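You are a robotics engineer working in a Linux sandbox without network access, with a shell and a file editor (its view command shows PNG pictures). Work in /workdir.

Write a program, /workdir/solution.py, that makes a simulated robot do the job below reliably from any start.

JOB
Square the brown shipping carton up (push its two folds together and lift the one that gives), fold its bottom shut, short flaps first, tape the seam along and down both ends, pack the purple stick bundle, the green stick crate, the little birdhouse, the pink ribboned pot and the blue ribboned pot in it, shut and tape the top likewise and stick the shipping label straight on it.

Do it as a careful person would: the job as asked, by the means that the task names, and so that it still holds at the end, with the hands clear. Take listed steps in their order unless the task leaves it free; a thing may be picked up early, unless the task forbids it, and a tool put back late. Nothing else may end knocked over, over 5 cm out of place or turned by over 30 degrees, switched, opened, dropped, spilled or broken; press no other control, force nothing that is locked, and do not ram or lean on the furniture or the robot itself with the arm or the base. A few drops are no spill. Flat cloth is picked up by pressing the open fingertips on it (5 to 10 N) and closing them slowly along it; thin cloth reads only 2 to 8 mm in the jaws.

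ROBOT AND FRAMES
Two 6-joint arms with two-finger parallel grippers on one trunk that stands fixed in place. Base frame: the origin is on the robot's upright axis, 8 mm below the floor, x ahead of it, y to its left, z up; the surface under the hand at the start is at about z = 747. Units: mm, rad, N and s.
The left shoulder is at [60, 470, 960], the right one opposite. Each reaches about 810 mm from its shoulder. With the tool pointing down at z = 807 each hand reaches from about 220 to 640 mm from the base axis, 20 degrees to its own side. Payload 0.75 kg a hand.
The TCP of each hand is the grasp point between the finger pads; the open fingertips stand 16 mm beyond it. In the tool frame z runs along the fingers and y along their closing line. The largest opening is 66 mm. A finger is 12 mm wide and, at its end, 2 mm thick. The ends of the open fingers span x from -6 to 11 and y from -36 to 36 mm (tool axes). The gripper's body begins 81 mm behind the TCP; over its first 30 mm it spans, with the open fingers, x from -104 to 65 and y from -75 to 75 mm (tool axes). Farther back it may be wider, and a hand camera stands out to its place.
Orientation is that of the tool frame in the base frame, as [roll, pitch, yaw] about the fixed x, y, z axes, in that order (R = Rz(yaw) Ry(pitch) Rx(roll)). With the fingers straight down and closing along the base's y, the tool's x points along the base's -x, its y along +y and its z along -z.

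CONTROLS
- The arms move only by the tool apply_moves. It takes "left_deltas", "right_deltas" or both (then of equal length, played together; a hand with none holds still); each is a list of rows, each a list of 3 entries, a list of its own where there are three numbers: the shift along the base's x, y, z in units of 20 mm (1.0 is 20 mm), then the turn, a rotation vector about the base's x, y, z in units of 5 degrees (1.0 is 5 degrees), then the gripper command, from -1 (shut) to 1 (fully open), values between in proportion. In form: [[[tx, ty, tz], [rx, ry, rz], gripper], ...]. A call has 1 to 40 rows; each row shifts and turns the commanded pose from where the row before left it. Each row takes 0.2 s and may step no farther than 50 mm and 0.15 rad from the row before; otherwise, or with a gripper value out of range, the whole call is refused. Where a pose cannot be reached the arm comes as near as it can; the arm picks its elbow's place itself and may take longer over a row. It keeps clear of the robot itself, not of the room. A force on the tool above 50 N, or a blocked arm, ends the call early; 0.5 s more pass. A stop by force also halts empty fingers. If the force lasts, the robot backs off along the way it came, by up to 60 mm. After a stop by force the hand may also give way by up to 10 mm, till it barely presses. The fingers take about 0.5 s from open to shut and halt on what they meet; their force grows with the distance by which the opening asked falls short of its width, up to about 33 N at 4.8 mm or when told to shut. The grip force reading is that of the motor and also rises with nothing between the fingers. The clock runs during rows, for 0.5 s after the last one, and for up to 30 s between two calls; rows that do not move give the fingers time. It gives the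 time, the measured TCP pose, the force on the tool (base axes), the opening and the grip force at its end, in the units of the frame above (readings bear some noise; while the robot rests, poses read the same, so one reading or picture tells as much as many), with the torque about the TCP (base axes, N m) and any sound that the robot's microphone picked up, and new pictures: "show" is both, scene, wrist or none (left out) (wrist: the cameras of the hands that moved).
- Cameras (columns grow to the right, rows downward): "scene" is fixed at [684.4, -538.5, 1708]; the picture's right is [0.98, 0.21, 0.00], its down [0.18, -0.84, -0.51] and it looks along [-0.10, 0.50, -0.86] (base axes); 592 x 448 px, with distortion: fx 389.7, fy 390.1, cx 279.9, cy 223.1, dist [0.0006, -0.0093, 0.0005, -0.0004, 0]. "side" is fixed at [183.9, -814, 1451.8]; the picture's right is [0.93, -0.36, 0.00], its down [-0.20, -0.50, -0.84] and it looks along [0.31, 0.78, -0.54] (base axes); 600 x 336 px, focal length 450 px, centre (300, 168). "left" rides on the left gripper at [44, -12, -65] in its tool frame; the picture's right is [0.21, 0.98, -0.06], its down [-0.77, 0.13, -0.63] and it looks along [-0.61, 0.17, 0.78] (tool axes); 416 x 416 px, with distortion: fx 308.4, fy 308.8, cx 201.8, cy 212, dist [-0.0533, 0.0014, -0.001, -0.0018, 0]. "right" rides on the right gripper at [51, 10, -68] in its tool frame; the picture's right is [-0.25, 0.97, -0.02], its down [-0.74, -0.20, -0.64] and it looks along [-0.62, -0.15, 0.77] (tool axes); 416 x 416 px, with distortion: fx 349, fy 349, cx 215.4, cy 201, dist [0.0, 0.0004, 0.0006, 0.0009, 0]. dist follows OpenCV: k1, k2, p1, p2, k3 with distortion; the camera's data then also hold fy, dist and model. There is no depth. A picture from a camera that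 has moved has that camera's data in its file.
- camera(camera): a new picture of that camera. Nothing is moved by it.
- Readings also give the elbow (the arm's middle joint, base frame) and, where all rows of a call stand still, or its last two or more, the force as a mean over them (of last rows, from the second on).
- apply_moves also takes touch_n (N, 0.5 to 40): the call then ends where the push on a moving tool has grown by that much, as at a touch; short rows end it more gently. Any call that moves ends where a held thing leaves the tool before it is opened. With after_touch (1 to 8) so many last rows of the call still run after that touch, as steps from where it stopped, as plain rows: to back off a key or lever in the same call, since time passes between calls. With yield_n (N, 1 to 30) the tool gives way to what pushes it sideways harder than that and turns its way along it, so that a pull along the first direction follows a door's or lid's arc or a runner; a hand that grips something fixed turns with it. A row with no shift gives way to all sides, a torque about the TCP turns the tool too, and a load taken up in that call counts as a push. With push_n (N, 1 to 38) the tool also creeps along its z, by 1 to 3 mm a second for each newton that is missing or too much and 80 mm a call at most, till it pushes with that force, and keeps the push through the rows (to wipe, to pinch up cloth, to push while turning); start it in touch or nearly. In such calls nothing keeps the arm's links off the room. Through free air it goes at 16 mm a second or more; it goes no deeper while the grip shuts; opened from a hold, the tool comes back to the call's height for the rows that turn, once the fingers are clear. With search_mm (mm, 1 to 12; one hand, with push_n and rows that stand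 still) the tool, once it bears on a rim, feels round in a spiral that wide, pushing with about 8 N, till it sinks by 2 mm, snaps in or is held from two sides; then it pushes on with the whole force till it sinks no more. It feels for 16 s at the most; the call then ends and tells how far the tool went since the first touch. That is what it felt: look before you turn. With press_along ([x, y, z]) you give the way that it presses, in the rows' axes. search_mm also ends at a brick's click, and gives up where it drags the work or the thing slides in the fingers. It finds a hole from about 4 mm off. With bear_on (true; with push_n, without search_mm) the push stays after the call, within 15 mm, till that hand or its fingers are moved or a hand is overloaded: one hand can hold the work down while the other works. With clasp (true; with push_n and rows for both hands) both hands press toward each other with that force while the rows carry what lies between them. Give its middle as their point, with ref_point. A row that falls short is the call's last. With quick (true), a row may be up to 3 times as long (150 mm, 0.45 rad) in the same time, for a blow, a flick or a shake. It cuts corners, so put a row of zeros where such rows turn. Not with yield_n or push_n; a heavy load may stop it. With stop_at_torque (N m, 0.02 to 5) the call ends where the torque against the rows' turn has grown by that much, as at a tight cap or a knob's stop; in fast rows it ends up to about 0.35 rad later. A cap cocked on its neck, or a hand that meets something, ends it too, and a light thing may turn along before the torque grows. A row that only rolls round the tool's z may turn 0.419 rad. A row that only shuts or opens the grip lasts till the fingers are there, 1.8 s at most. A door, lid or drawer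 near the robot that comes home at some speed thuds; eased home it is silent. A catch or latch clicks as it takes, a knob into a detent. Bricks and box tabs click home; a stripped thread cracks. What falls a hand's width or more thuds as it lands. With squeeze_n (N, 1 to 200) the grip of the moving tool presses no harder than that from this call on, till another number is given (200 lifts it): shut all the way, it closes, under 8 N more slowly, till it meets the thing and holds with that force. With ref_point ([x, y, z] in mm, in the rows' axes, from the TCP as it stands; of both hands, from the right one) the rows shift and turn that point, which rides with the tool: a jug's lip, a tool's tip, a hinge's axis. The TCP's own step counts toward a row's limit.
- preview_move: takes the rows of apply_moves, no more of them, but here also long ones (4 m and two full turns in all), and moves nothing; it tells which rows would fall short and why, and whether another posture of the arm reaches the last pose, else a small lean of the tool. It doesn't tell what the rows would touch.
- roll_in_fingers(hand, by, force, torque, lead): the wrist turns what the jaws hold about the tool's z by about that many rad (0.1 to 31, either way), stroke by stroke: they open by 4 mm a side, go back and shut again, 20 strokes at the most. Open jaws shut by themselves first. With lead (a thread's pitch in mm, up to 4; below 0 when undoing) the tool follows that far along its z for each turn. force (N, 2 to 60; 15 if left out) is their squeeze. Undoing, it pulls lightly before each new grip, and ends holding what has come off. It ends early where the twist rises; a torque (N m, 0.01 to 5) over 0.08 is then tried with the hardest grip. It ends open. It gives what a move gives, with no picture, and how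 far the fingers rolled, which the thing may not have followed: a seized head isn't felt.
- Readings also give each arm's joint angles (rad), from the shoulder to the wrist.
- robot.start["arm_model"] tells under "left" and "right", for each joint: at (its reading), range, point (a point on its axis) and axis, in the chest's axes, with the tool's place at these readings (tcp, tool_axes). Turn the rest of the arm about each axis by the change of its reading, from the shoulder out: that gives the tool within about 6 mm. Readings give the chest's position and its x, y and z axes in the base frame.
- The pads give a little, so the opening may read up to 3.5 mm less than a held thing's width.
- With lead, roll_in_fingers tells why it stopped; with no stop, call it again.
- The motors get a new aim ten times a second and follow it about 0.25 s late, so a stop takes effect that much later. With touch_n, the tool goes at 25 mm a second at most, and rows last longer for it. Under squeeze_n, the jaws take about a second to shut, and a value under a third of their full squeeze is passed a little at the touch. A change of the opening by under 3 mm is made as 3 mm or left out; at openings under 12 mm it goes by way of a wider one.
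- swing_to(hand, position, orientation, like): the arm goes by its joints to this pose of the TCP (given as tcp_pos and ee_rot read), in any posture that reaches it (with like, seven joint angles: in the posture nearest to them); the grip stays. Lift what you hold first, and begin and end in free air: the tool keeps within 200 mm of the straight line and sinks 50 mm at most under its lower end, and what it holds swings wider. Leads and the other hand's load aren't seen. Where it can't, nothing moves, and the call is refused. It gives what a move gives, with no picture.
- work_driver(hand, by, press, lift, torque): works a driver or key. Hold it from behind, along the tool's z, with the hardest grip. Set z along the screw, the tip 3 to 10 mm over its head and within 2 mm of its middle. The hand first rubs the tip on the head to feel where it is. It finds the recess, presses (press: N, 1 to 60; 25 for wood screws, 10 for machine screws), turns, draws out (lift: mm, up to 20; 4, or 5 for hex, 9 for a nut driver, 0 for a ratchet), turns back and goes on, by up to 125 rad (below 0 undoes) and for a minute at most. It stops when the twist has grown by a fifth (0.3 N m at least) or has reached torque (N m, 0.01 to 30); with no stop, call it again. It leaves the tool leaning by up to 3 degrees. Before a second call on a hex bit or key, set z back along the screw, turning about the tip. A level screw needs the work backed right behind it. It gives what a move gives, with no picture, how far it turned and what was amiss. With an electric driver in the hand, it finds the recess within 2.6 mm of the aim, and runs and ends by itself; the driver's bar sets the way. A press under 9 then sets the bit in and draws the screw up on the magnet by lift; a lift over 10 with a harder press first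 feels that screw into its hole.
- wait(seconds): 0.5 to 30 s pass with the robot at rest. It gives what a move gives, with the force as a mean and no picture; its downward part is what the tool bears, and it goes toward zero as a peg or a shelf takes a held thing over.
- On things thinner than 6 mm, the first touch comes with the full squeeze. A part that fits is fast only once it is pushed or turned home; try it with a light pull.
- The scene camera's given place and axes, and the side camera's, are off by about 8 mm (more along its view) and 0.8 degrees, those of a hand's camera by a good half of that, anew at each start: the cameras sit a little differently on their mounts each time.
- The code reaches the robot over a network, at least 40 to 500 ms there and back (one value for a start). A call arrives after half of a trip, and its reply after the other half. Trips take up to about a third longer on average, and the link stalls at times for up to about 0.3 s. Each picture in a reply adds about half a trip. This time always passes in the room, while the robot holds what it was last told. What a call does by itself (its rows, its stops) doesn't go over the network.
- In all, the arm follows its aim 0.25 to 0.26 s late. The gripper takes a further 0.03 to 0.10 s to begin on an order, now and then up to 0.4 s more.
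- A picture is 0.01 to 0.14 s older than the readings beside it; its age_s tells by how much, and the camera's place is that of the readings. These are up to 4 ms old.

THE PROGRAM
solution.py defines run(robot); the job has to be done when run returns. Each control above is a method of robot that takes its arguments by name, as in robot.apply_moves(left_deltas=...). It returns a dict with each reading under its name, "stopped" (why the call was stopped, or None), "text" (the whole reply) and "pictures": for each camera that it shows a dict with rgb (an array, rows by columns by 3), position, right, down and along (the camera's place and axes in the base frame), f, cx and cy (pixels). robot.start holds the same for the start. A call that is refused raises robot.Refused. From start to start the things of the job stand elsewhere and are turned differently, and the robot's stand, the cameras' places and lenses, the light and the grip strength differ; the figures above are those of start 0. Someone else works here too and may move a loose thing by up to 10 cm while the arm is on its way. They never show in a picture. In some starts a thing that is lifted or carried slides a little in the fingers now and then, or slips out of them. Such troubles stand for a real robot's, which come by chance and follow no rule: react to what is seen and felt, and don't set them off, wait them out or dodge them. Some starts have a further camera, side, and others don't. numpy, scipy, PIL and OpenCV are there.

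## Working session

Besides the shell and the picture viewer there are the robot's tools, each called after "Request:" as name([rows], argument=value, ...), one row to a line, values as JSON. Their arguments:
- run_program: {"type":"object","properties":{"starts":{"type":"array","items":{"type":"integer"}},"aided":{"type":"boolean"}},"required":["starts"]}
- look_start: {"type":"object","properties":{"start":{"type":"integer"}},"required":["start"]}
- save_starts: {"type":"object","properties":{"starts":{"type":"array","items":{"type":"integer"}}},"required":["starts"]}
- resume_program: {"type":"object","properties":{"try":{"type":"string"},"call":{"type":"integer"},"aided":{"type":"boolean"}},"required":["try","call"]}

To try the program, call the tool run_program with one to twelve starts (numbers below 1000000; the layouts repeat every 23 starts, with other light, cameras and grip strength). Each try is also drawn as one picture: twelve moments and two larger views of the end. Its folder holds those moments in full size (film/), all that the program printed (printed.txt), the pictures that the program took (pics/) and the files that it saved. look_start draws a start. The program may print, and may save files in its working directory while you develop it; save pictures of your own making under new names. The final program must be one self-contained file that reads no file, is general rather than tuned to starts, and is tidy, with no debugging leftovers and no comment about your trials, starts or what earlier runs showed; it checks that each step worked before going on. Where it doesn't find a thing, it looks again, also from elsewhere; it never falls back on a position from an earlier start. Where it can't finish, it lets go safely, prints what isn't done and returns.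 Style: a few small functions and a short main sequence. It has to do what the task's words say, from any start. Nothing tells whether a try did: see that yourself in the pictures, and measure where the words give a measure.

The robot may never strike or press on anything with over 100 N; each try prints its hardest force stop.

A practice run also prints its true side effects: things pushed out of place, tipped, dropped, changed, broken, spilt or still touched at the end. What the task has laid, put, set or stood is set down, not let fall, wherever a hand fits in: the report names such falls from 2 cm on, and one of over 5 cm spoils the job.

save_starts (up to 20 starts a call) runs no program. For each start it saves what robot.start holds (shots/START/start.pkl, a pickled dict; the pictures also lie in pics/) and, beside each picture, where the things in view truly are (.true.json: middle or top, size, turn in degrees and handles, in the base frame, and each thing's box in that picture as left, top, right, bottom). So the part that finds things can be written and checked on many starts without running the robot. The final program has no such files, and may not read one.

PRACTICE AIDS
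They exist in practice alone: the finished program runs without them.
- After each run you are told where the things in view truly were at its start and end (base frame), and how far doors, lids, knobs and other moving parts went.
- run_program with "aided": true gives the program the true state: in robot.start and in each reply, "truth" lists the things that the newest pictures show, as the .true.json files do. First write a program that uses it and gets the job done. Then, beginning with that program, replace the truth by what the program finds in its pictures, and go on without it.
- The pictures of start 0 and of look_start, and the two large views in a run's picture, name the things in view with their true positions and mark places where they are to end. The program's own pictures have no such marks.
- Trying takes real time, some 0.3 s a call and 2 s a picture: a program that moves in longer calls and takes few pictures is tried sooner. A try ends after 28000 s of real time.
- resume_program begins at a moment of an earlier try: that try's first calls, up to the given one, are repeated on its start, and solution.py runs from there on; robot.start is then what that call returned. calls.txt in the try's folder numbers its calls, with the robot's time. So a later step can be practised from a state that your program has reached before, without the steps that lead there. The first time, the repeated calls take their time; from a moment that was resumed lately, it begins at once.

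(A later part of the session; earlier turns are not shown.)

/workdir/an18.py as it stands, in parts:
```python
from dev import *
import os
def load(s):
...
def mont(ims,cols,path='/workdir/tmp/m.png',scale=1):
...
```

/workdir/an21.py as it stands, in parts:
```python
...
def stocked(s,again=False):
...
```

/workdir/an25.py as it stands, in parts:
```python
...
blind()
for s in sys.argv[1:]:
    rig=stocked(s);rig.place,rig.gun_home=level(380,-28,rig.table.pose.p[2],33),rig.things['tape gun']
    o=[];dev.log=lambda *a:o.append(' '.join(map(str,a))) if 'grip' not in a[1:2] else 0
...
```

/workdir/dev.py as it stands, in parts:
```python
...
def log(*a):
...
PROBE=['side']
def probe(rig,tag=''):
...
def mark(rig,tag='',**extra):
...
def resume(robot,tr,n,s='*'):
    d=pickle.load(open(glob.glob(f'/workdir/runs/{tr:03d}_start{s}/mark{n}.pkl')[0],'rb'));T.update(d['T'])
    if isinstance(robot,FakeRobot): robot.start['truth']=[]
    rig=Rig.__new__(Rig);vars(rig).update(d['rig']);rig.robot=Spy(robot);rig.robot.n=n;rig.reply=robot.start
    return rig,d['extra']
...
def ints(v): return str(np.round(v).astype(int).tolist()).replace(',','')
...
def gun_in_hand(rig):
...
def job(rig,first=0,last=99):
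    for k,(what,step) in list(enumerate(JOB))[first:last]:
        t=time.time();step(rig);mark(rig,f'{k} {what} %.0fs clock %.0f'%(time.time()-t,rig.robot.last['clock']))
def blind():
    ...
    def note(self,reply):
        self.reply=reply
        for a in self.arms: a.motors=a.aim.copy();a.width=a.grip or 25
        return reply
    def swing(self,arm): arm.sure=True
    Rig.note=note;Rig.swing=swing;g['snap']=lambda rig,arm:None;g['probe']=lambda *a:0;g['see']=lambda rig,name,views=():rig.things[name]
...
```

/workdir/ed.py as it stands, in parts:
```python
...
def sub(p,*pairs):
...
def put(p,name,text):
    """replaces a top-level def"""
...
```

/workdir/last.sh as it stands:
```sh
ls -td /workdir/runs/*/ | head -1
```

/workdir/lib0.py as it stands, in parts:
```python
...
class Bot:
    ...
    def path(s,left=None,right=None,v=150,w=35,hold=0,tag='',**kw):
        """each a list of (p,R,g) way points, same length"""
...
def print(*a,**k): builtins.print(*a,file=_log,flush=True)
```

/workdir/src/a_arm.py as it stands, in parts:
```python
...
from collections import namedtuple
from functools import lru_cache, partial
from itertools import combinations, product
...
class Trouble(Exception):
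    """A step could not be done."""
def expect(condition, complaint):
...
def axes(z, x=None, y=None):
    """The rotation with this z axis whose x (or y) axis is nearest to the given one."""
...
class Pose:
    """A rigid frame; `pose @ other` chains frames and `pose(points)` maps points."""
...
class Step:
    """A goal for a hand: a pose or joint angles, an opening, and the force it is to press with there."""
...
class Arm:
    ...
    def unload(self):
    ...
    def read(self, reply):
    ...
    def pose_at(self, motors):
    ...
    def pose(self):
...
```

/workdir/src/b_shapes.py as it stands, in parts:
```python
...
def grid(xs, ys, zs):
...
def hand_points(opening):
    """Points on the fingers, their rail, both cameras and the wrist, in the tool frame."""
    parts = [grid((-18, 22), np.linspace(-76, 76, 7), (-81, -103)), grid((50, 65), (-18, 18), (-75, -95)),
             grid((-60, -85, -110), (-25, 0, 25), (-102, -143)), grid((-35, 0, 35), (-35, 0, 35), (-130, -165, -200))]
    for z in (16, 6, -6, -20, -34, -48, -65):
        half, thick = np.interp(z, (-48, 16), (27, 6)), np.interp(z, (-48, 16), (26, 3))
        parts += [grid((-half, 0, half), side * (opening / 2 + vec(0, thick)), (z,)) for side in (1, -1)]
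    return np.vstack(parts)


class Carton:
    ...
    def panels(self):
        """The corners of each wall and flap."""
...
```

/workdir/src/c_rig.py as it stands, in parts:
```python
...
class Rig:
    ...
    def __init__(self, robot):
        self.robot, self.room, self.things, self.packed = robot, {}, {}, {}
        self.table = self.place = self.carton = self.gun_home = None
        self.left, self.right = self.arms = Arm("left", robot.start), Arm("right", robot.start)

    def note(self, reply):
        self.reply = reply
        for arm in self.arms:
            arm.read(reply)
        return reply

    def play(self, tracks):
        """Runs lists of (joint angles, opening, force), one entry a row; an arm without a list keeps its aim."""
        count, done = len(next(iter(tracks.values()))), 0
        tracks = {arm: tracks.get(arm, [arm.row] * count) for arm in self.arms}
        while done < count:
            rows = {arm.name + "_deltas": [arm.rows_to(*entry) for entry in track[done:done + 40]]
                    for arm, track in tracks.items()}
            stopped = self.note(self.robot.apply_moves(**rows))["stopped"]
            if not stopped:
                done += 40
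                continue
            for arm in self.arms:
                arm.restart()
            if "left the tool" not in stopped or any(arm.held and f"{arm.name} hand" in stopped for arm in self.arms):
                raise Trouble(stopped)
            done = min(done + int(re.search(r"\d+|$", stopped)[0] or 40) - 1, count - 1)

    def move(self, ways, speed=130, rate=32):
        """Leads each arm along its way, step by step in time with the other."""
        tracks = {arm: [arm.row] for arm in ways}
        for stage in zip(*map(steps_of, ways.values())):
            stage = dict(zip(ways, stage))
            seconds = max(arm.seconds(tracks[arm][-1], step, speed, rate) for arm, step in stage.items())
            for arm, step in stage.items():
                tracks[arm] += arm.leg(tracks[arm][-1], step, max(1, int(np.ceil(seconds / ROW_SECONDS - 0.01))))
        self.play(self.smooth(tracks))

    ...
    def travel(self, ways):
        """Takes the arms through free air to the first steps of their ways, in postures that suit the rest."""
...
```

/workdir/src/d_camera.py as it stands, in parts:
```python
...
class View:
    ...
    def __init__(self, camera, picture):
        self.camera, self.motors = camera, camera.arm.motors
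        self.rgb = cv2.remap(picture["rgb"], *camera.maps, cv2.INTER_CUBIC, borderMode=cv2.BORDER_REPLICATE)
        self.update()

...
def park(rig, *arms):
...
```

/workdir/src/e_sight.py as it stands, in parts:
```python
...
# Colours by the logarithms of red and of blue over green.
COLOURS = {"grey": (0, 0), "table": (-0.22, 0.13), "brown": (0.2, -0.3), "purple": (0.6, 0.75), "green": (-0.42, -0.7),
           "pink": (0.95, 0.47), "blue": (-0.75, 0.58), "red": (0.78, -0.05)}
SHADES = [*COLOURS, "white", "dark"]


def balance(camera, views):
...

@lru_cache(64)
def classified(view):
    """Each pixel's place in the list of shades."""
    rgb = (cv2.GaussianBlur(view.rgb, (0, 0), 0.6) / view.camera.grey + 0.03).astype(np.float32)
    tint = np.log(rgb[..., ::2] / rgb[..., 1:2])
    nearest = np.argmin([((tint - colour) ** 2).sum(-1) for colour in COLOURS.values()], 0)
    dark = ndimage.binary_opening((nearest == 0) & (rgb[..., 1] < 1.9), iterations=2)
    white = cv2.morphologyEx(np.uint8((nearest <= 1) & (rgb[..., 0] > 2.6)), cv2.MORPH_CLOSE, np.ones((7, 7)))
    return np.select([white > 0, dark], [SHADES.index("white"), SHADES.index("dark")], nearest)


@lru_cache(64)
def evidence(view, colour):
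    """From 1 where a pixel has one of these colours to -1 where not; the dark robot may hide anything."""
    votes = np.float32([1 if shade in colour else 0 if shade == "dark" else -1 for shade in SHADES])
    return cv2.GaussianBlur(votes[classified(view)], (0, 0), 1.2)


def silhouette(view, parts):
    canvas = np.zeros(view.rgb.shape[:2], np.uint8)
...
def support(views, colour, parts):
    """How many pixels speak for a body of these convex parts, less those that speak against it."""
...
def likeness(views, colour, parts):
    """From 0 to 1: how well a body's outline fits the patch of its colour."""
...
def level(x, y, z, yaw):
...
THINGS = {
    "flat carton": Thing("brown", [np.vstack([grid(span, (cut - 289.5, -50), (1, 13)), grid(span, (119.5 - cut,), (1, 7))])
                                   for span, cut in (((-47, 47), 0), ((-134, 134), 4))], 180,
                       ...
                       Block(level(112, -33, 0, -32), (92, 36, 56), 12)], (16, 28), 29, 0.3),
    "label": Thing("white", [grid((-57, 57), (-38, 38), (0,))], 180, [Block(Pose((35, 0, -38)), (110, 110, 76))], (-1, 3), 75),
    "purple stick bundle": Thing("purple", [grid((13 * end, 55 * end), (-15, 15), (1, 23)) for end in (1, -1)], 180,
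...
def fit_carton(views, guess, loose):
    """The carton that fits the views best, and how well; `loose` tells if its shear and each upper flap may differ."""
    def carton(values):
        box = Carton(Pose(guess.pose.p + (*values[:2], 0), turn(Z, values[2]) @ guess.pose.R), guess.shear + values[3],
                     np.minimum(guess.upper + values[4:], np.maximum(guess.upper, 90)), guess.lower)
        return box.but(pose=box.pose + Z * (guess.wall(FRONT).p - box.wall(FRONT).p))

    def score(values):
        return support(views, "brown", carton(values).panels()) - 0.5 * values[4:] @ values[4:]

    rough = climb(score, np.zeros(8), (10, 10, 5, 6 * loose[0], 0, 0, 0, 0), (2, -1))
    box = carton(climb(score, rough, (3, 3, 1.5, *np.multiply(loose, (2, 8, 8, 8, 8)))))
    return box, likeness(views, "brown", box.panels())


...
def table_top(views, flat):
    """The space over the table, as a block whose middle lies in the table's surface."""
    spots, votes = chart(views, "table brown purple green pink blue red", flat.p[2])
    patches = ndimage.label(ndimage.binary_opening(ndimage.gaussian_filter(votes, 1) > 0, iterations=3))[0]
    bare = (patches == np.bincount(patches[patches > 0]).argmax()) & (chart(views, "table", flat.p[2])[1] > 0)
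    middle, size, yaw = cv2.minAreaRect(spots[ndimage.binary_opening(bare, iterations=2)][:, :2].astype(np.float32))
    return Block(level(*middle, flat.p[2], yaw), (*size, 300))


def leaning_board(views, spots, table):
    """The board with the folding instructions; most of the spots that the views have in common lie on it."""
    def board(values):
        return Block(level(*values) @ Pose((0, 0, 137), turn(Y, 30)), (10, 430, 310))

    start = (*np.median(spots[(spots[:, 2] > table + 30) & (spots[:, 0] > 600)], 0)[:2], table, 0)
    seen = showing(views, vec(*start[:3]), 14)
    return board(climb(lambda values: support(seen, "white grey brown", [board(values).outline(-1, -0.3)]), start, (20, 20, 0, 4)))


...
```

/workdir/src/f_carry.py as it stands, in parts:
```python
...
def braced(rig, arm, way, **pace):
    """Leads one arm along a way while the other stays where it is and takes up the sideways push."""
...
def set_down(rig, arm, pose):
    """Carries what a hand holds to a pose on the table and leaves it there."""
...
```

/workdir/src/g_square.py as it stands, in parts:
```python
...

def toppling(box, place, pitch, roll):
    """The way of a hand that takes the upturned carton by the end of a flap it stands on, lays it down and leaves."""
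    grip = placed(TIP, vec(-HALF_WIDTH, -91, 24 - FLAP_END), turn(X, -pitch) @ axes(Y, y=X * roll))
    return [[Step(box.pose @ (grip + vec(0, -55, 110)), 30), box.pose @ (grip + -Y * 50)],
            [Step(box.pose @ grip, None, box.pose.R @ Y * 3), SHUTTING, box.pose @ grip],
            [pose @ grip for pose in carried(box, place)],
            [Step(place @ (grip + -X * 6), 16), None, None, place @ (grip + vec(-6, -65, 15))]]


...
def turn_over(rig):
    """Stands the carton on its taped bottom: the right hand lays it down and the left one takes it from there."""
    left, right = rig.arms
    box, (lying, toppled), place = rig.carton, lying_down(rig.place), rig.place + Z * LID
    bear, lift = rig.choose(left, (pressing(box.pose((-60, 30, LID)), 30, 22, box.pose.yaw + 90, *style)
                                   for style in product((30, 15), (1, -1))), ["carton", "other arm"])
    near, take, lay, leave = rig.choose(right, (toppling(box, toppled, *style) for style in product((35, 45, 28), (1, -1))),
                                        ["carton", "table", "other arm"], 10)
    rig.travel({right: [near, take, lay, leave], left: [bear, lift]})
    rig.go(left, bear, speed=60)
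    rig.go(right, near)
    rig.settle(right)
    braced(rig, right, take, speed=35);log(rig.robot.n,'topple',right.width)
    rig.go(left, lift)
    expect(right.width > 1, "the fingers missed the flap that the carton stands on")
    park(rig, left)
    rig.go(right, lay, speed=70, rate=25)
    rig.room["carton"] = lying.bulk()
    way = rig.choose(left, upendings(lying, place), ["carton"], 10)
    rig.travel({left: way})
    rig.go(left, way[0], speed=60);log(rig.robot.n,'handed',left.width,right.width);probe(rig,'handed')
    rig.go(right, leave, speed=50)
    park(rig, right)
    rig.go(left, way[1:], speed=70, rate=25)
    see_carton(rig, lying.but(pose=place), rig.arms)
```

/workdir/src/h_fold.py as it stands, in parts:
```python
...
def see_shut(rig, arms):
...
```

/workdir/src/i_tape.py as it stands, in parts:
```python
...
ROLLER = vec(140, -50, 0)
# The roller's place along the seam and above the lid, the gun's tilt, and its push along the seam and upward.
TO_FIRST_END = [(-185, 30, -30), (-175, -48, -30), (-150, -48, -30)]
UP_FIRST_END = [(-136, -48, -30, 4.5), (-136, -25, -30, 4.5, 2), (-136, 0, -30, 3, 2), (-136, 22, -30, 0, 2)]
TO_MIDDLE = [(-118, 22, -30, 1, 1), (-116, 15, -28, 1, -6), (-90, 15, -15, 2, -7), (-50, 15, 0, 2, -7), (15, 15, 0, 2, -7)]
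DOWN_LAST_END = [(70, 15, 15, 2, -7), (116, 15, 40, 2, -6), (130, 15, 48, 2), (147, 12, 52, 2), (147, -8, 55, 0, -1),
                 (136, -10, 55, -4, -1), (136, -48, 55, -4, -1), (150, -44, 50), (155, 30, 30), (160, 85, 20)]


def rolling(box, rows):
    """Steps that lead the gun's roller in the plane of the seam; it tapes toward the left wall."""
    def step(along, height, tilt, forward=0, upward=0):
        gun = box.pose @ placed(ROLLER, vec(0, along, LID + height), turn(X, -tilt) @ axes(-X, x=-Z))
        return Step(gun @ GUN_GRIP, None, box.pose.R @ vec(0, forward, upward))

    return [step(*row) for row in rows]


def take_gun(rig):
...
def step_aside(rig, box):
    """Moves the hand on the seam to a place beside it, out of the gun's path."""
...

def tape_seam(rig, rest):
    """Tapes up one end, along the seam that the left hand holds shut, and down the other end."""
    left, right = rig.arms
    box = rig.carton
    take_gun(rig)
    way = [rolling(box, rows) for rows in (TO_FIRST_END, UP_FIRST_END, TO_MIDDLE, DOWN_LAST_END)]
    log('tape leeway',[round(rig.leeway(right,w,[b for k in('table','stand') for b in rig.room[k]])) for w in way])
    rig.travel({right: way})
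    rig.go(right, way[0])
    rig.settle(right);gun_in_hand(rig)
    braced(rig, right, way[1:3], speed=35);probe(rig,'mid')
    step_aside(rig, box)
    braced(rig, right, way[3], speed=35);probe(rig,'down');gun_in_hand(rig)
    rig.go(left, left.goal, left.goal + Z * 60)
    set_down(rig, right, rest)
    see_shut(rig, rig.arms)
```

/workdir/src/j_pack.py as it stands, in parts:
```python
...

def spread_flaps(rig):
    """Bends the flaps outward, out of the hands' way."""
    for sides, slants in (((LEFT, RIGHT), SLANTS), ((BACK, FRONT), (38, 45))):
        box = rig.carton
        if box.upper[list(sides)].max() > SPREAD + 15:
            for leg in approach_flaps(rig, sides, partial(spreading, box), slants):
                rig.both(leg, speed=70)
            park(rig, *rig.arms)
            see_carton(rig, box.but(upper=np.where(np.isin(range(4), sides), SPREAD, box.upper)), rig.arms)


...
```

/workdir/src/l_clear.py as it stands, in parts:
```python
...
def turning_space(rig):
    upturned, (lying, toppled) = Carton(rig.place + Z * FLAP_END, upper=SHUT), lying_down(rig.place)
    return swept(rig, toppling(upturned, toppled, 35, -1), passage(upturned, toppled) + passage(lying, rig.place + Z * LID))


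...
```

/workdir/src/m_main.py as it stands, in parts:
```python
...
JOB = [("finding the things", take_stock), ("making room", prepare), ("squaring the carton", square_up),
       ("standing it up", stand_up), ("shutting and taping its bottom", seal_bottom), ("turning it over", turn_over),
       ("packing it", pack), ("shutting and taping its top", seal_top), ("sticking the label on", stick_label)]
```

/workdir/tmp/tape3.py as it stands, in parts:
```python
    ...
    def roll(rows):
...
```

View /workdir/tmp/m.png

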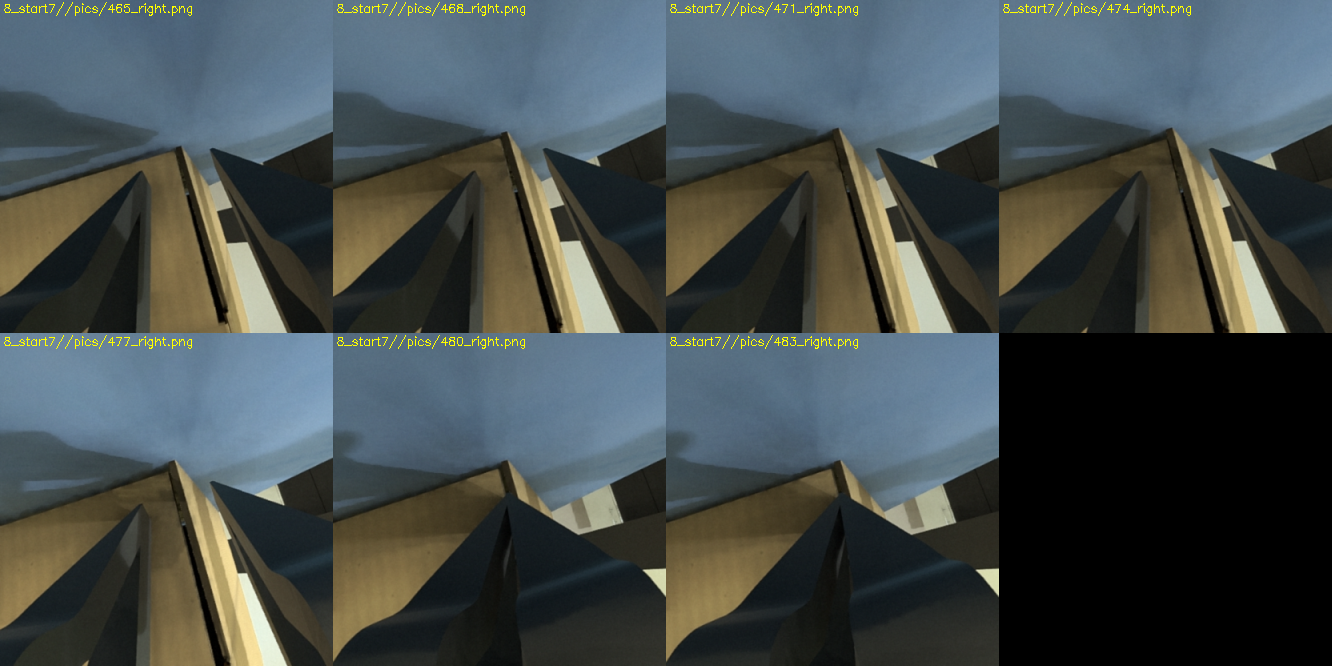

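```bash
cd /workdir && python3 - <<'E'
from ed import *
sub('c_','self.reply = reply\n','self.heard += re.findall(r"heard:.*", reply["text"])\n','self.robot, self.room, self.things, self.packed = robot, {}, {}, {}','self.robot, self.room, self.things, self.packed, self.heard = robot, {}, {}, {}, []')
sub('dev.py',"rig.reply=robot.start","rig.heard=[]")
sub('g_','def toppling(box, place, pitch, roll)','def toppling(box, place, pitch)','axes(Y, y=X * roll)','axes(Y, y=-X)','''(toppling(box, toppled, *style) for style in product((35, 45, 28), (1, -1))),
                                        ["carton", "table", "other arm"], 10)''','''(toppling(box, toppled, pitch) for pitch in (32, 38, 26)),
                                        ["carton", "table", "other arm"], 10)''')
sub('l_','toppled, 35, -1)','toppled, 32)')
s=open('src/i_tape.py').read()
s=s[:s.index("# The roller's place")]+'''# The roller's place along the seam and above the lid, the gun's tilt, and its push along the seam and upward.
UP_FIRST_END = [(-185, 30, -30), (-175, -52, -30), (-150, -52, -30), (-136, -52, -30, 6), (-136, -25, -30, 6, 2), (-136, -5, -30, 4, 2)]
TO_MIDDLE = [(-136, 22, -30, 0, 2), (-118, 22, -30, 1, 1), (-116, 15, -28, 1, -6), (-90, 15, -15, 2, -7), (-50, 15, 0, 2, -7),
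             (15, 15, 0, 2, -7)]
TO_LAST_END = [(70, 15, 15, 2, -7), (116, 15, 40, 2, -6), (130, 15, 48, 2), (147, 12, 52, 2)]
DOWN_LAST_END = [(147, -8, 55, 0, -1), (136, -10, 55, -6, -1), (136, -52, 55, -6, -1)]
TEARING_OFF = [(150, -46, 50), (155, 30, 30), (160, 85, 20)]


'''+s[s.index('def rolling'):]
open('src/i_tape.py','w').write(s)
put('i_','tape_seam','''
def lay_tape(rig, way, pushes=(1,)):
    """Rolls the gun along a way, with each of these shares of its push until tape is heard coming off the roll."""
    for push in pushes:
        rig.heard.clear()
        braced(rig, rig.right, [Step(step.to, None, step.force * push) for step in way], speed=35);log('   roller',ints(rig.carton.pose.inv(rig.right.pose(rig.right.contact))-Z*LID))
        if any("rip" in sounds for sounds in rig.heard):
            return
    raise Trouble("no tape comes off the roll")


def tape_seam(rig, rest):
    """Tapes up one end, along the seam that the left hand holds shut, and down the other end."""
    left, right = rig.arms
    box = rig.carton
    take_gun(rig)
    up, half, onward, down, off = way = [rolling(box, rows) for rows in (UP_FIRST_END, TO_MIDDLE, TO_LAST_END, DOWN_LAST_END, TEARING_OFF)]
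    rig.travel({right: way});gun_in_hand(rig)
    lay_tape(rig, up, (1, 1.5, 2))
    lay_tape(rig, half)
    step_aside(rig, box)
    lay_tape(rig, onward)
    lay_tape(rig, down, (1, 1.5, 2))
    braced(rig, right, off, speed=35);probe(rig,'down');gun_in_hand(rig)
    rig.go(left, left.goal, left.goal + Z * 60)
    set_down(rig, right, rest)
    see_shut(rig, rig.arms)
''')
E
cat > solution.py <<'E'
import sys; sys.path.insert(0,'/workdir')
from dev import *
KEEP.clear();PROBE[:]=['scene']
@halting
def run(robot):
    job(resume(robot,77,303)[0],4)
E
cat > show.sh <<'E'
d=${D:-$(sh last.sh)}; sed 's/[bflr][bt]f=-\?0?\? //g; s/ dq \[[^]]*\]//; s/\. / /g; s/\.\]/]/g; s/  */ /g; s/rip, /r/g; s/ ribboned//; s/ stick / /' $d/log.txt | tr '\n' '@' | sed 's/@ err/ err/g; s/@ true/ true/g; s/@ ~ [0-9]* heard:/ ~/g' | tr '@' '\n' | sed "s, [lr]w=[0-9]*?\?,,g; s, [bflr][bt]f=-\?[012]?\? , ,g; s, [bflr][bt]f=-\?[012]?\? , ,g; s, [bflr]bf=9[01]?\?,,g" | cut -c1-190; cp $d/film.png tmp/m.png
E
N=6 python3 an25.py 7 | cut -c1-300
```

```text
Traceback (most recent call last):
  File "/workdir/an25.py", line 11, in <module>
    try: step(rig);o.append('<%s %.0f>'%(step.__name__,time.time()-t))
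         ~~~~^^^^^
  File "/workdir/src/m_main.py", line 11, in seal_bottom
    tape_seam(rig, next(free_spots(rig, "tape gun", rig.gun_home, turning_space(rig))))
    ~~~~~~~~~^^^^^^^^^^^^^^^^^^^^^^^^^^^^^^^^^^^^^^^^^^^^^^^^^^^^^^^^^^^^^^^^^^^^^^^^^^
  File "/workdir/src/i_tape.py", line 57, in tape_seam
    lay_tape(rig, up, (1, 1.5, 2))
    ~~~~~~~~^^^^^^^^^^^^^^^^^^^^^^
  File "/workdir/src/i_tape.py", line 43, in lay_tape
    rig.heard.clear()
    ^^^^^^^^^
AttributeError: 'Rig' object has no attribute 'heard'
```

Request:
resume_program(try="077_start7", call=303, aided=true)

```text
start 7: the program ran to its end; ended at 1308 s after 213 calls; force stops 0; side effects: pc bundle was dropped, not set down; purple stick bundle was let fall 12 cm into its place; picture: runs/079_start7/film.png
truly, at the start (base frame, mm): brown shipping carton middle [428.0, 75.0, 735.0], turned -85.0 degrees; purple stick bundle middle [338.0, 268.0, 745.0], turned -67.0 degrees; brown shipping carton inside top [383.0, 71.0, 821.0], turned -85.0 degrees; green stick crate middle [441.0, 288.0, 749.0], turned 172.0 degrees; little birdhouse middle [619.0, 356.0, 764.0], turned -35.0 degrees; pink ribboned pot middle [545.0, 378.0, 763.0], turned -1.0 degrees; blue ribboned pot middle [417.0, 375.0, 763.0], turned -140.0 degrees; shipping label middle [727.0, -279.0, 808.0], turned -89.0 degrees; brown shipping carton back bottom flap middle [349.0, -103.0, 744.0], turned to 0.0 degrees (shut 90.0, open 0.0); brown shipping carton front bottom flap middle [334.0, 67.0, 735.0], turned to 0.0 degrees (shut 90.0, open 0.0); brown shipping carton back wall middle [442.0, -95.0, 744.0], turned to 178.0 degrees (shut 90.0, open 0.0); brown shipping carton left bottom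 flap middle [335.0, 102.0, 741.0], turned to 0.0 degrees (shut 90.0, open 0.0); brown shipping carton left wall middle [425.0, 110.0, 741.0], turned to 2.0 degrees (shut 90.0, open 0.0); brown shipping carton back top flap middle [536.0, -87.0, 744.0], turned to 0.0 degrees (shut 90.0, open 0.0); brown shipping carton front top flap middle [521.0, 83.0, 735.0], turned to 0.0 degrees (shut 90.0, open 0.0); brown shipping carton left top flap middle [514.0, 117.0, 741.0], turned to 0.0 degrees (shut 90.0, open 0.0)
truly, at the end (base frame, mm): brown shipping carton middle [444.0, 34.0, 785.0], turned -60.0 degrees; purple stick bundle middle [392.0, 264.0, 748.0], turned -63.0 degrees; brown shipping carton inside top [369.0, -9.0, 741.0], turned -60.0 degrees; green stick crate middle [449.0, 292.0, 749.0], turned 172.0 degrees; little birdhouse middle [619.0, 356.0, 764.0], turned -35.0 degrees; pink ribboned pot middle [545.0, 378.0, 763.0], turned -1.0 degrees; blue ribboned pot middle [417.0, 375.0, 763.0], turned -140.0 degrees; shipping label middle [727.0, -279.0, 808.0], turned -89.0 degrees; brown shipping carton left top flap middle [295.0, 118.0, 865.0], turned to -39.1 degrees (shut 90.0, open 0.0); brown shipping carton left wall middle [310.0, 95.0, 785.0], turned to 88.3 degrees (shut 90.0, open 0.0); brown shipping carton front top flap middle [468.0, 48.0, 869.0], turned to -40.1 degrees (shut 90.0, open 0.0); brown shipping carton left bottom flap middle [332.0, 58.0, 738.0], turned to 89.8 degrees (shut 90.0, open 0.0); brown shipping carton front bottom flap middle [407.0, 13.0, 735.0], turned to 90.1 degrees (shut 90.0, open 0.0); brown shipping carton back top flap middle [270.0, -71.0, 867.0], turned to -43.5 degrees (shut 90.0, open 0.0); brown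 shipping carton back wall middle [296.0, -56.0, 785.0], turned to 91.7 degrees (shut 90.0, open 0.0); brown shipping carton back bottom flap middle [333.0, -35.0, 735.0], turned to 90.1 degrees (shut 90.0, open 0.0)
truly, parts that move: brown shipping carton back bottom flap turns from 90 (shut) to 0 (open) degrees: 0 at the start, -1.8 to 90.3 on the way, 90.1 at the end; brown shipping carton front bottom flap turns from 90 (shut) to 0 (open) degrees: 0 at the start, 0 to 90.3 on the way, 90.1 at the end; brown shipping carton back wall turns from 90 (shut) to 0 (open) degrees: 178 at the start, 89.7 to 178 on the way, 91.7 at the end; brown shipping carton left bottom flap turns from 90 (shut) to 0 (open) degrees: 0 at the start, -0.8 to 95.4 on the way, 89.8 at the end; brown shipping carton left wall turns from 90 (shut) to 0 (open) degrees: 2 at the start, 2 to 90.3 on the way, 88.3 at the end; brown shipping carton back top flap turns from 90 (shut) to 0 (open) degrees: 0 at the start, -86.5 to 1.9 on the way, -43.5 at the end; brown shipping carton front top flap turns from 90 (shut) to 0 (open) degrees: 0 at the start, -80.3 to 1.4 on the way, -40.1 at the end; brown shipping carton left top flap turns from 90 (shut) to 0 (open) degrees: 0 at the start, -78.8 to 0 on the way, -39.1 at the end
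```

```bash
cd /workdir && sh show.sh | tail -n +8
```

```text
352 saw tape gun [478 -295 757] -7 0.96 err [-3 2]
355 grip tape gun right 21.8
 gun True centre [2 1 1] dip -2 swing 1 ~ rip
 roller [1 -130 -3] ~ rrrrrrip
 roller [2 19 18] ~ rrrrrip
 roller [-4 155 3] ~ rip
 roller [0 129 -59] ~ snap
## 378 down [331, -80, 869] -50.0 90 bw=92 err [-1 -1 3] [ 2 -1 -5] [65.8, 22.2]
 gun True centre [5 -5 5] dip -0 swing -3
392 saw tape gun [518 -334 757] 8 0.95 err [-4 2]
410 box [399 -31 864] moved [-1 -3] 0 shear 0 [86 90 90 90] 0.95 4 true bw=92 walls off [1 -1 0] [-1 1 0] [1 1 0] [-1 -1 0]
== mark 410 4 shutting and taping its bottom 219s clock 973
418 topple 2.4
425 handed 4.2 2.4
## 426 handed [406, 4, 912] -90.0 178 rtf=17 bw=92? err [ 3 1 -3] [2 3 5] [4.2, 2.4]
444 box [370 -19 780] moved [-10 9] -1 shear 0 [-2 3 1 8] 0.94 4 true rtf=6 bw=92 walls off [-1 0 0] [-3 3 0] [-3 1 0] [-2 2 0]
== mark 444 5 turning it over 93s clock 1098
471 box [370 -19 780] moved [0 0] -1 shear 0 [-1 -34 0 -38] 0.91 4 true ltf=-39 rtf=-42 bw=92 walls off [2 -4 0] [0 0 0] [1 -2 0] [1 -2 0]
496 box [367 -16 780] moved [-3 3] -2 shear 0 [-43 -24 -42 -40] 0.90 4 true btf=-44 ltf=-39 ftf=-40 rtf=-41 bw=92 walls off [-1 -2 0] [-3 1 0] [-3 -1 0] [-1 0 0]
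stowage 8.5 l-15[-12 -36 -120] l-15[-24 60 135] l-30[36 -72 -45] l-15[-48 0 -165] l-15[48 36 15]
506 saw purple bundle [337 291 728] -51 0.64 err [3 4]
514 grip purple bundle left 29.0
!! STOP call 516 stopped in row 6 (left hand): the held thing left the tool; the commanded pose is now the measured one ~ thud
HALT Trouble('stopped in row 6 (left hand): the held thing left the tool; the commanded pose is now the measured one') [16, 6, 120, 88, 66, 146, 33]
```

```bash
cd /workdir && python3 - <<'E'
from ed import *
sub('c_','''            if "left the tool" not in stopped or any(arm.held and f"{arm.name} hand" in stopped for arm in self.arms):
                raise Trouble(stopped)
''','''            expect("left the tool" in stopped, stopped)
            for arm in self.arms:
                if arm.held and f"{arm.name} hand" in stopped:
                    self.lose(arm)
''','''    def move(self''','''    def lose(self, arm):
        name, last = arm.held, self.things[arm.held]
        now = arm.pose @ arm.hold.inv
        self.things[name] = level(*now.p[:2], last.p[2], now.yaw)
        arm.unload()
        raise Trouble(f"the {name} slipped from the fingers")

    def move(self''')
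open('src/m_main.py','a').write('''

def let_go(rig):
    """Puts back what the hands hold and takes them clear of everything."""
    for arm in reversed(rig.arms):
        with suppress(Trouble):
            if not arm.held:
                rig.go(arm, Step(arm.aim, min(arm.width + 15, OPEN)), None)
            rig.go(arm, arm.goal @ Pose(-Z * 30) + Z * 70, speed=60)
        with suppress(Trouble):
            if arm.held:
                set_down(rig, arm, rig.things[arm.held])
            park(rig, arm)


def persist(rig, step):
    """Tries a step a few times; returns what went wrong the last time, if it never worked."""
    for _ in range(4):
        try:
            return step(rig)
        except Trouble as trouble:
            complaint = trouble;trouble_log(rig,trouble)
            let_go(rig)
    return complaint


def run(robot):
    rig = Rig(robot)
    for k, (_, step) in enumerate(JOB):
        complaint = persist(rig, step)
        if complaint:
            print(f"Stopped, as {complaint}. Not done: {', '.join(what for what, _ in JOB[k:])}.")
            return
    print("The carton is packed, taped and labelled.")
''')
sub('a_','from functools','from contextlib import suppress\nfrom functools')
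sub('j_','''    spread_flaps(rig)
''','''    spread_flaps(rig)
    for name in GOODS:
        if name not in rig.packed:
            see(rig, name)
''')
sub('dev.py',"t=time.time();step(rig);mark","t=time.time();expect(not persist(rig,step),'gave up');mark")
open('dev.py','a').write('''def trouble_log(rig,e):
    log('TROUBLE',e,[l.name+str(l.lineno) for l in traceback.extract_tb(e.__traceback__)][1:]);probe(rig,'trouble');mark(rig,'trouble')
''')
sub('an25.py',"rig=stocked(s);","rig=stocked(s);rig.heard=[];")
sub('dev.py',"a.width=a.grip or 25\n","a.width=a.grip or 25\n        self.heard=['rip']\n")
E
sed -i 's/resume(robot,77,303)\[0\],4/resume(robot,79,444)[0],6/' solution.py
```

```text
(no output)
```

Request:
resume_program(try="079_start7", call=444, aided=true)

```text
start 7: the program ran to its end; ended at 1836 s after 304 calls; force stops 0; side effects: none; picture: runs/080_start7/film.png
truly, at the start (base frame, mm): brown shipping carton middle [428.0, 75.0, 735.0], turned -85.0 degrees; purple stick bundle middle [338.0, 268.0, 745.0], turned -67.0 degrees; brown shipping carton inside top [383.0, 71.0, 821.0], turned -85.0 degrees; green stick crate middle [441.0, 288.0, 749.0], turned 172.0 degrees; little birdhouse middle [619.0, 356.0, 764.0], turned -35.0 degrees; pink ribboned pot middle [545.0, 378.0, 763.0], turned -1.0 degrees; blue ribboned pot middle [417.0, 375.0, 763.0], turned -140.0 degrees; shipping label middle [727.0, -279.0, 808.0], turned -89.0 degrees; brown shipping carton back bottom flap middle [349.0, -103.0, 744.0], turned to 0.0 degrees (shut 90.0, open 0.0); brown shipping carton front bottom flap middle [334.0, 67.0, 735.0], turned to 0.0 degrees (shut 90.0, open 0.0); brown shipping carton back wall middle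 [442.0, -95.0, 744.0], turned to 178.0 degrees (shut 90.0, open 0.0); brown shipping carton left bottom flap middle [335.0, 102.0, 741.0], turned to 0.0 degrees (shut 90.0, open 0.0); brown shipping carton left wall middle [425.0, 110.0, 741.0], turned to 2.0 degrees (shut 90.0, open 0.0); brown shipping carton back top flap middle [536.0, -87.0, 744.0], turned to 0.0 degrees (shut 90.0, open 0.0); brown shipping carton front top flap middle [521.0, 83.0, 735.0], turned to 0.0 degrees (shut 90.0, open 0.0); brown shipping carton left top flap middle [514.0, 117.0, 741.0], turned to 0.0 degrees (shut 90.0, open 0.0)
truly, at the end (base frame, mm): brown shipping carton middle [442.0, 35.0, 785.0], turned -61.0 degrees; purple stick bundle middle [358.0, 29.0, 752.0], turned 178.0 degrees; brown shipping carton inside top [365.0, -6.0, 741.0], turned -61.0 degrees; green stick crate middle [407.0, -40.0, 756.0], turned 149.0 degrees; little birdhouse middle [619.0, 356.0, 764.0], turned -35.0 degrees; pink ribboned pot middle [545.0, 378.0, 763.0], turned -1.0 degrees; blue ribboned pot middle [419.0, 381.0, 763.0], turned -139.0 degrees; shipping label middle [727.0, -279.0, 808.0], turned -89.0 degrees; brown shipping carton left top flap middle [293.0, 125.0, 863.0], turned to -44.8 degrees (shut 90.0, open 0.0); brown shipping carton right top flap middle [441.0, -143.0, 862.0], turned to -46.8 degrees (shut 90.0, open 0.0); teal satin reel middle [460.0, -522.0, 741.0], turned -88.0 degrees; brown shipping carton back top flap middle [265.0, -67.0, 867.0], turned to -43.8 degrees (shut 90.0, open 0.0); orange satin reel middle [468.0, -600.0, 741.0], turned -88.0 degrees; red tape gun middle [523.0, -332.0, 762.0], turned 9.0 degrees; brown shipping carton left wall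 middle [308.0, 98.0, 785.0], turned to 88.2 degrees (shut 90.0, open 0.0)
truly, parts that move: brown shipping carton back bottom flap turns from 90 (shut) to 0 (open) degrees: 0 at the start, -1.4 to 90.3 on the way, 90 at the end; brown shipping carton front bottom flap turns from 90 (shut) to 0 (open) degrees: 0 at the start, 0 to 90.3 on the way, 90 at the end; brown shipping carton back wall turns from 90 (shut) to 0 (open) degrees: 178 at the start, 89.7 to 178 on the way, 91.8 at the end; brown shipping carton left bottom flap turns from 90 (shut) to 0 (open) degrees: 0 at the start, -0.8 to 95.4 on the way, 89.7 at the end; brown shipping carton left wall turns from 90 (shut) to 0 (open) degrees: 2 at the start, 2 to 90.3 on the way, 88.2 at the end; brown shipping carton back top flap turns from 90 (shut) to 0 (open) degrees: 0 at the start, -86.9 to 1.9 on the way, -43.8 at the end; brown shipping carton front top flap turns from 90 (shut) to 0 (open) degrees: 0 at the start, -80.3 to 0.6 on the way, -40.1 at the end; brown shipping carton left top flap turns from 90 (shut) to 0 (open) degrees: 0 at the start, -81.7 to 0 on the way, -44.8 at the end
```

```bash
cd /workdir && sh show.sh | tail -n +3
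```

```text
501 saw purple bundle [338 287 728] -52 0.87 err [4 0]
506 saw green crate [443 283 728] -7 0.90 err [3 -1]
511 saw little birdhouse [620 350 728] -36 0.91 err [2 -2]
515 saw pink pot [546 373 728] 0 0.97 err [2 -1]
518 saw blue pot [423 372 728] 0 0.95 err [7 1]
stowage 7.0 l0[12 36 150] l-30[24 -48 -60] l-30[-36 -72 -135] l15[-48 12 0] l30[24 84 -120]
527 saw purple bundle [337 285 728] -52 0.76 err [3 -2]
531 grip purple bundle left 29.0
 stowed True [2 1 12] tilt 0
566 box [366 -16 780] moved [0 0] -0 shear 0 [-34 -6 -42 -41] 0.86 4 true btf=-44 ltf=-39 ftf=-40 rtf=-42 bw=92 walls off [-2 -1 0] [-3 2 0] [-4 0 0] [-2 1 0]
576 saw green crate [444 283 728] -11 0.94 err [4 -1]
583 grip green crate left 47.4
 stowed True [0 0 16] tilt 0
610 box [366 -15 780] moved [0 0] 0 shear 0 [-35 -7 -42 -41] 0.82 4 true btf=-44 ltf=-39 ftf=-40 rtf=-42 bw=92 walls off [-2 -1 0] [-3 2 0] [-4 0 0] [-2 1 0]
TROUBLE the carton does not stand as it should ['pack92', 'see_carton195', 'expect23']
## 611 trouble [443, 34, 785] -60.0 90 btf=-44 ftf=-40 ltf=-39 rtf=-42 bw=92 err [ 0 -0 -0] [ 1 -2 0] [65.9, 65.6]
== mark 611 trouble
650 box [363 -14 780] moved [-3 2] -1 shear 0 [-33 -7 -41 -43] 0.80 4 true btf=-44 ltf=-42 ftf=-40 rtf=-44 bw=92 walls off [-3 -1 0] [-5 1 0] [-5 -1 0] [-3 1 0]
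TROUBLE the carton does not stand as it should ['pack85', 'spread_flaps81', 'see_carton195', 'expect23']
## 651 trouble [442, 35, 785] -61.0 90 btf=-44 ftf=-40 ltf=-42 rtf=-44 bw=92 err [ 0 -1 -0] [ 0 -1 -1] [65.9, 65.6]
== mark 651 trouble
694 box [361 -14 780] moved [-4 1] -1 shear 0 [-34 -5 -41 -46] 0.80 4 true btf=-44 ltf=-44 ftf=-40 rtf=-46 bw=92 walls off [-3 -2 0] [-5 1 0] [-5 -1 0] [-3 0 0]
TROUBLE the carton does not stand as it should ['pack85', 'spread_flaps81', 'see_carton195', 'expect23']
## 695 trouble [441, 35, 785] -61.0 90 btf=-44 ftf=-40 ltf=-44 rtf=-46 bw=92 err [ 1 -1 -0] [ 0 -1 -0] [65.9, 65.8]
== mark 695 trouble
737 box [362 -13 780] moved [-4 3] -1 shear 0 [-31 -3 -41 -46] 0.79 4 true btf=-44 ltf=-45 ftf=-40 rtf=-47 bw=92 walls off [-4 -1 0] [-4 1 0] [-5 -1 0] [-3 1 0]
TROUBLE the carton does not stand as it should ['pack85', 'spread_flaps81', 'see_carton195', 'expect23']
## 738 trouble [442, 35, 785] -61.0 90 btf=-44 ftf=-40 ltf=-45 rtf=-47 bw=92 err [-0 0 1] [ 0 -1 0] [65.8, 65.8]
== mark 738 trouble
HALT Trouble('gave up') [16, 6, 120, 23]
```

```bash
cd /workdir && cat > an27.py <<'E'
from an18 import *
PAL=np.uint8([(128,128,128),(70,110,160),(170,120,70),(200,0,200),(0,200,0),(255,120,170),(0,0,255),(255,0,0),(255,255,255),(0,0,0)])
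ims=[]
for f in sys.argv[1:]:
    V,g,b=pickle.load(open(glob.glob('runs/%03d_start%s/box%04d.pkl'%(int(f.split(':')[0]),f.split(':')[1],int(f.split(':')[2])))[0],'rb'))
    for v in V:
        im=v.rgb.copy();cv2.drawContours(im,cv2.findContours(silhouette(v,b.panels()),cv2.RETR_LIST,cv2.CHAIN_APPROX_NONE)[0],-1,(0,255,0),1);ims.append(im)
    if len(sys.argv)==2: ims+=[PAL[classified(v)] for v in V]
mont(ims,4,scale=.8)
E
python3 an27.py 80:7:610
```

```text
(no output)
```

View /workdir/tmp/m.png

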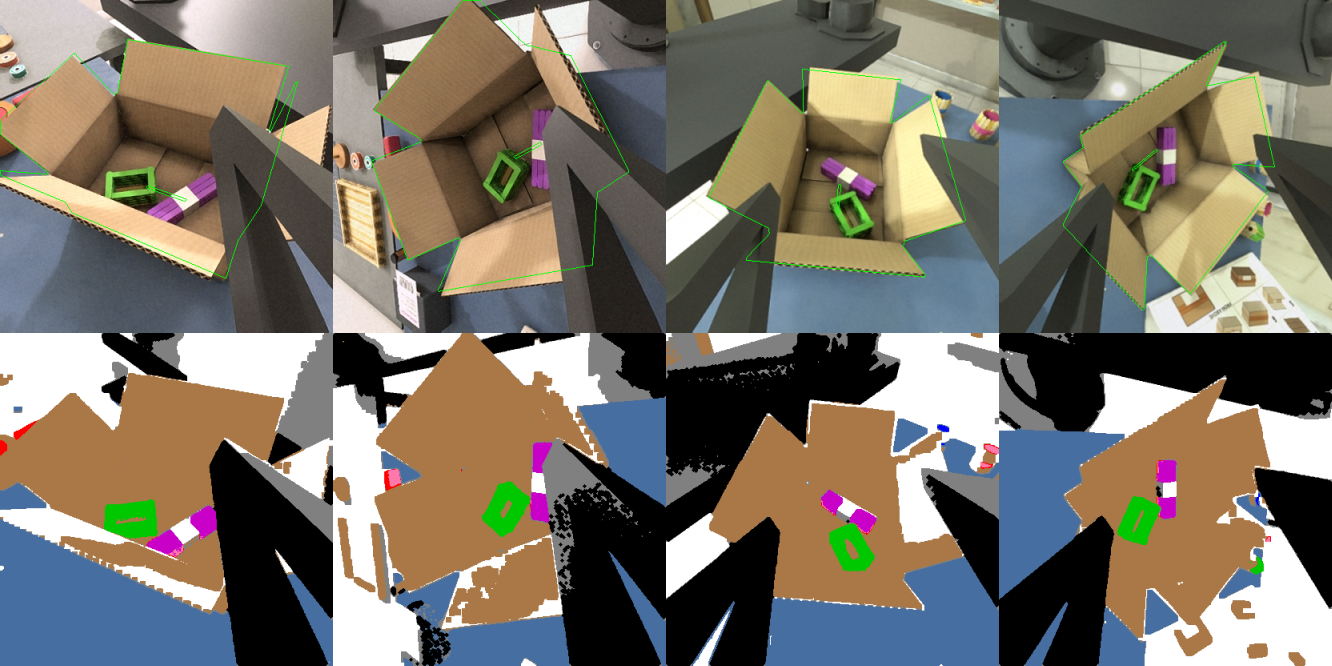

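```bash
cd /workdir && python3 - <<'E'
from ed import *
sub('d_','self.camera, self.motors = camera, camera.arm.motors','self.camera, self.motors, self.opening = camera, camera.arm.motors, round(camera.arm.width)')
sub('b_','''@lru_cache
def hand_points''','''def finger_points(opening, side):
    widths = [(z, np.interp(z, (-48, 16), (27, 6)), np.interp(z, (-48, 16), (26, 3))) for z in (16, 6, -6, -20, -34, -48, -65)]
    return np.vstack([grid((-half, 0, half), side * (opening / 2 + vec(0, thick)), (z,)) for z, half, thick in widths])


@lru_cache
def hand_points''','''    for z in (16, 6, -6, -20, -34, -48, -65):
        half, thick = np.interp(z, (-48, 16), (27, 6)), np.interp(z, (-48, 16), (26, 3))
        parts += [grid((-half, 0, half), side * (opening / 2 + vec(0, thick)), (z,)) for side in (1, -1)]
    return np.vstack(parts)
''','''    return np.vstack(parts + [finger_points(opening, side) for side in (1, -1)])
''')
sub('e_','"table": (-0.22, 0.13), ','"table": (-0.22, 0.13), "pale": (0.05, -0.15), ')
put('e_','classified','''
def classified(view):
    """Each pixel's place in the list of shades; the camera's own fingers count as dark."""
    rgb = (cv2.GaussianBlur(view.rgb, (0, 0), 0.6) / view.camera.grey + 0.03).astype(np.float32)
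    tint = np.log(rgb[..., ::2] / rgb[..., 1:2])
    nearest = np.argmin([((tint - colour) ** 2).sum(-1) for colour in COLOURS.values()], 0)
    dark = ndimage.binary_opening((nearest == 0) & (rgb[..., 1] < 1.9), iterations=2)
    white = cv2.morphologyEx(np.uint8((nearest <= 1) & (rgb[..., 0] > 2.6)), cv2.MORPH_CLOSE, np.ones((7, 7)))
    tool = view.camera.arm.pose_at(view.motors)
    fingers = silhouette(view, [tool(finger_points(view.opening, side)[:30]) for side in (1, -1)])
    return np.select([fingers > 0, white > 0, dark], [SHADES.index(shade) for shade in ("dark", "white", "dark")], nearest)
''')
put('e_','evidence','''
def evidence(view, colour):
    """From 1 where a pixel has one of these colours to -1 where not; the dark robot may hide anything."""
    sure = colour.partition("maybe")[0]
    votes = np.float32([1 if shade in sure else 0 if shade in colour + "dark" else -1 for shade in SHADES])
    return cv2.GaussianBlur(votes[classified(view)], (0, 0), 1.2)
''')
sub('e_','SHADES = [*COLOURS, "white", "dark"]\n','SHADES = [*COLOURS, "white", "dark"]\nCARDBOARD = "brown, maybe pale purple green pink blue"\n','support(views, "brown"','support(views, CARDBOARD','likeness(views, "brown"','likeness(views, CARDBOARD','"white grey brown"','"white grey pale brown"','"table brown purple','"table pale brown purple','Thing("white"','Thing("white, maybe pale"','Thing("brown"','Thing("brown, maybe pale"')
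open('dev.py','a').write('View.opening=66\n')
sub('an27.py','(70,110,160),','(70,110,160),(255,255,120),',"    for v in V:\n","    b,fit=fit_carton(V,g.but(upper=eval(os.environ['U'])) if 'U' in os.environ else g,(0,1,1,1,1));print(f,b.pose.p,b.upper,fit)\n    for v in V:\n")
E
U="[-25]*4" python3 an27.py 80:7:610
```

```text
80:7:610 [366.4 -15.4 780.2] [-42.5  -7.1 -41.7 -40.4] 0.9408005
```

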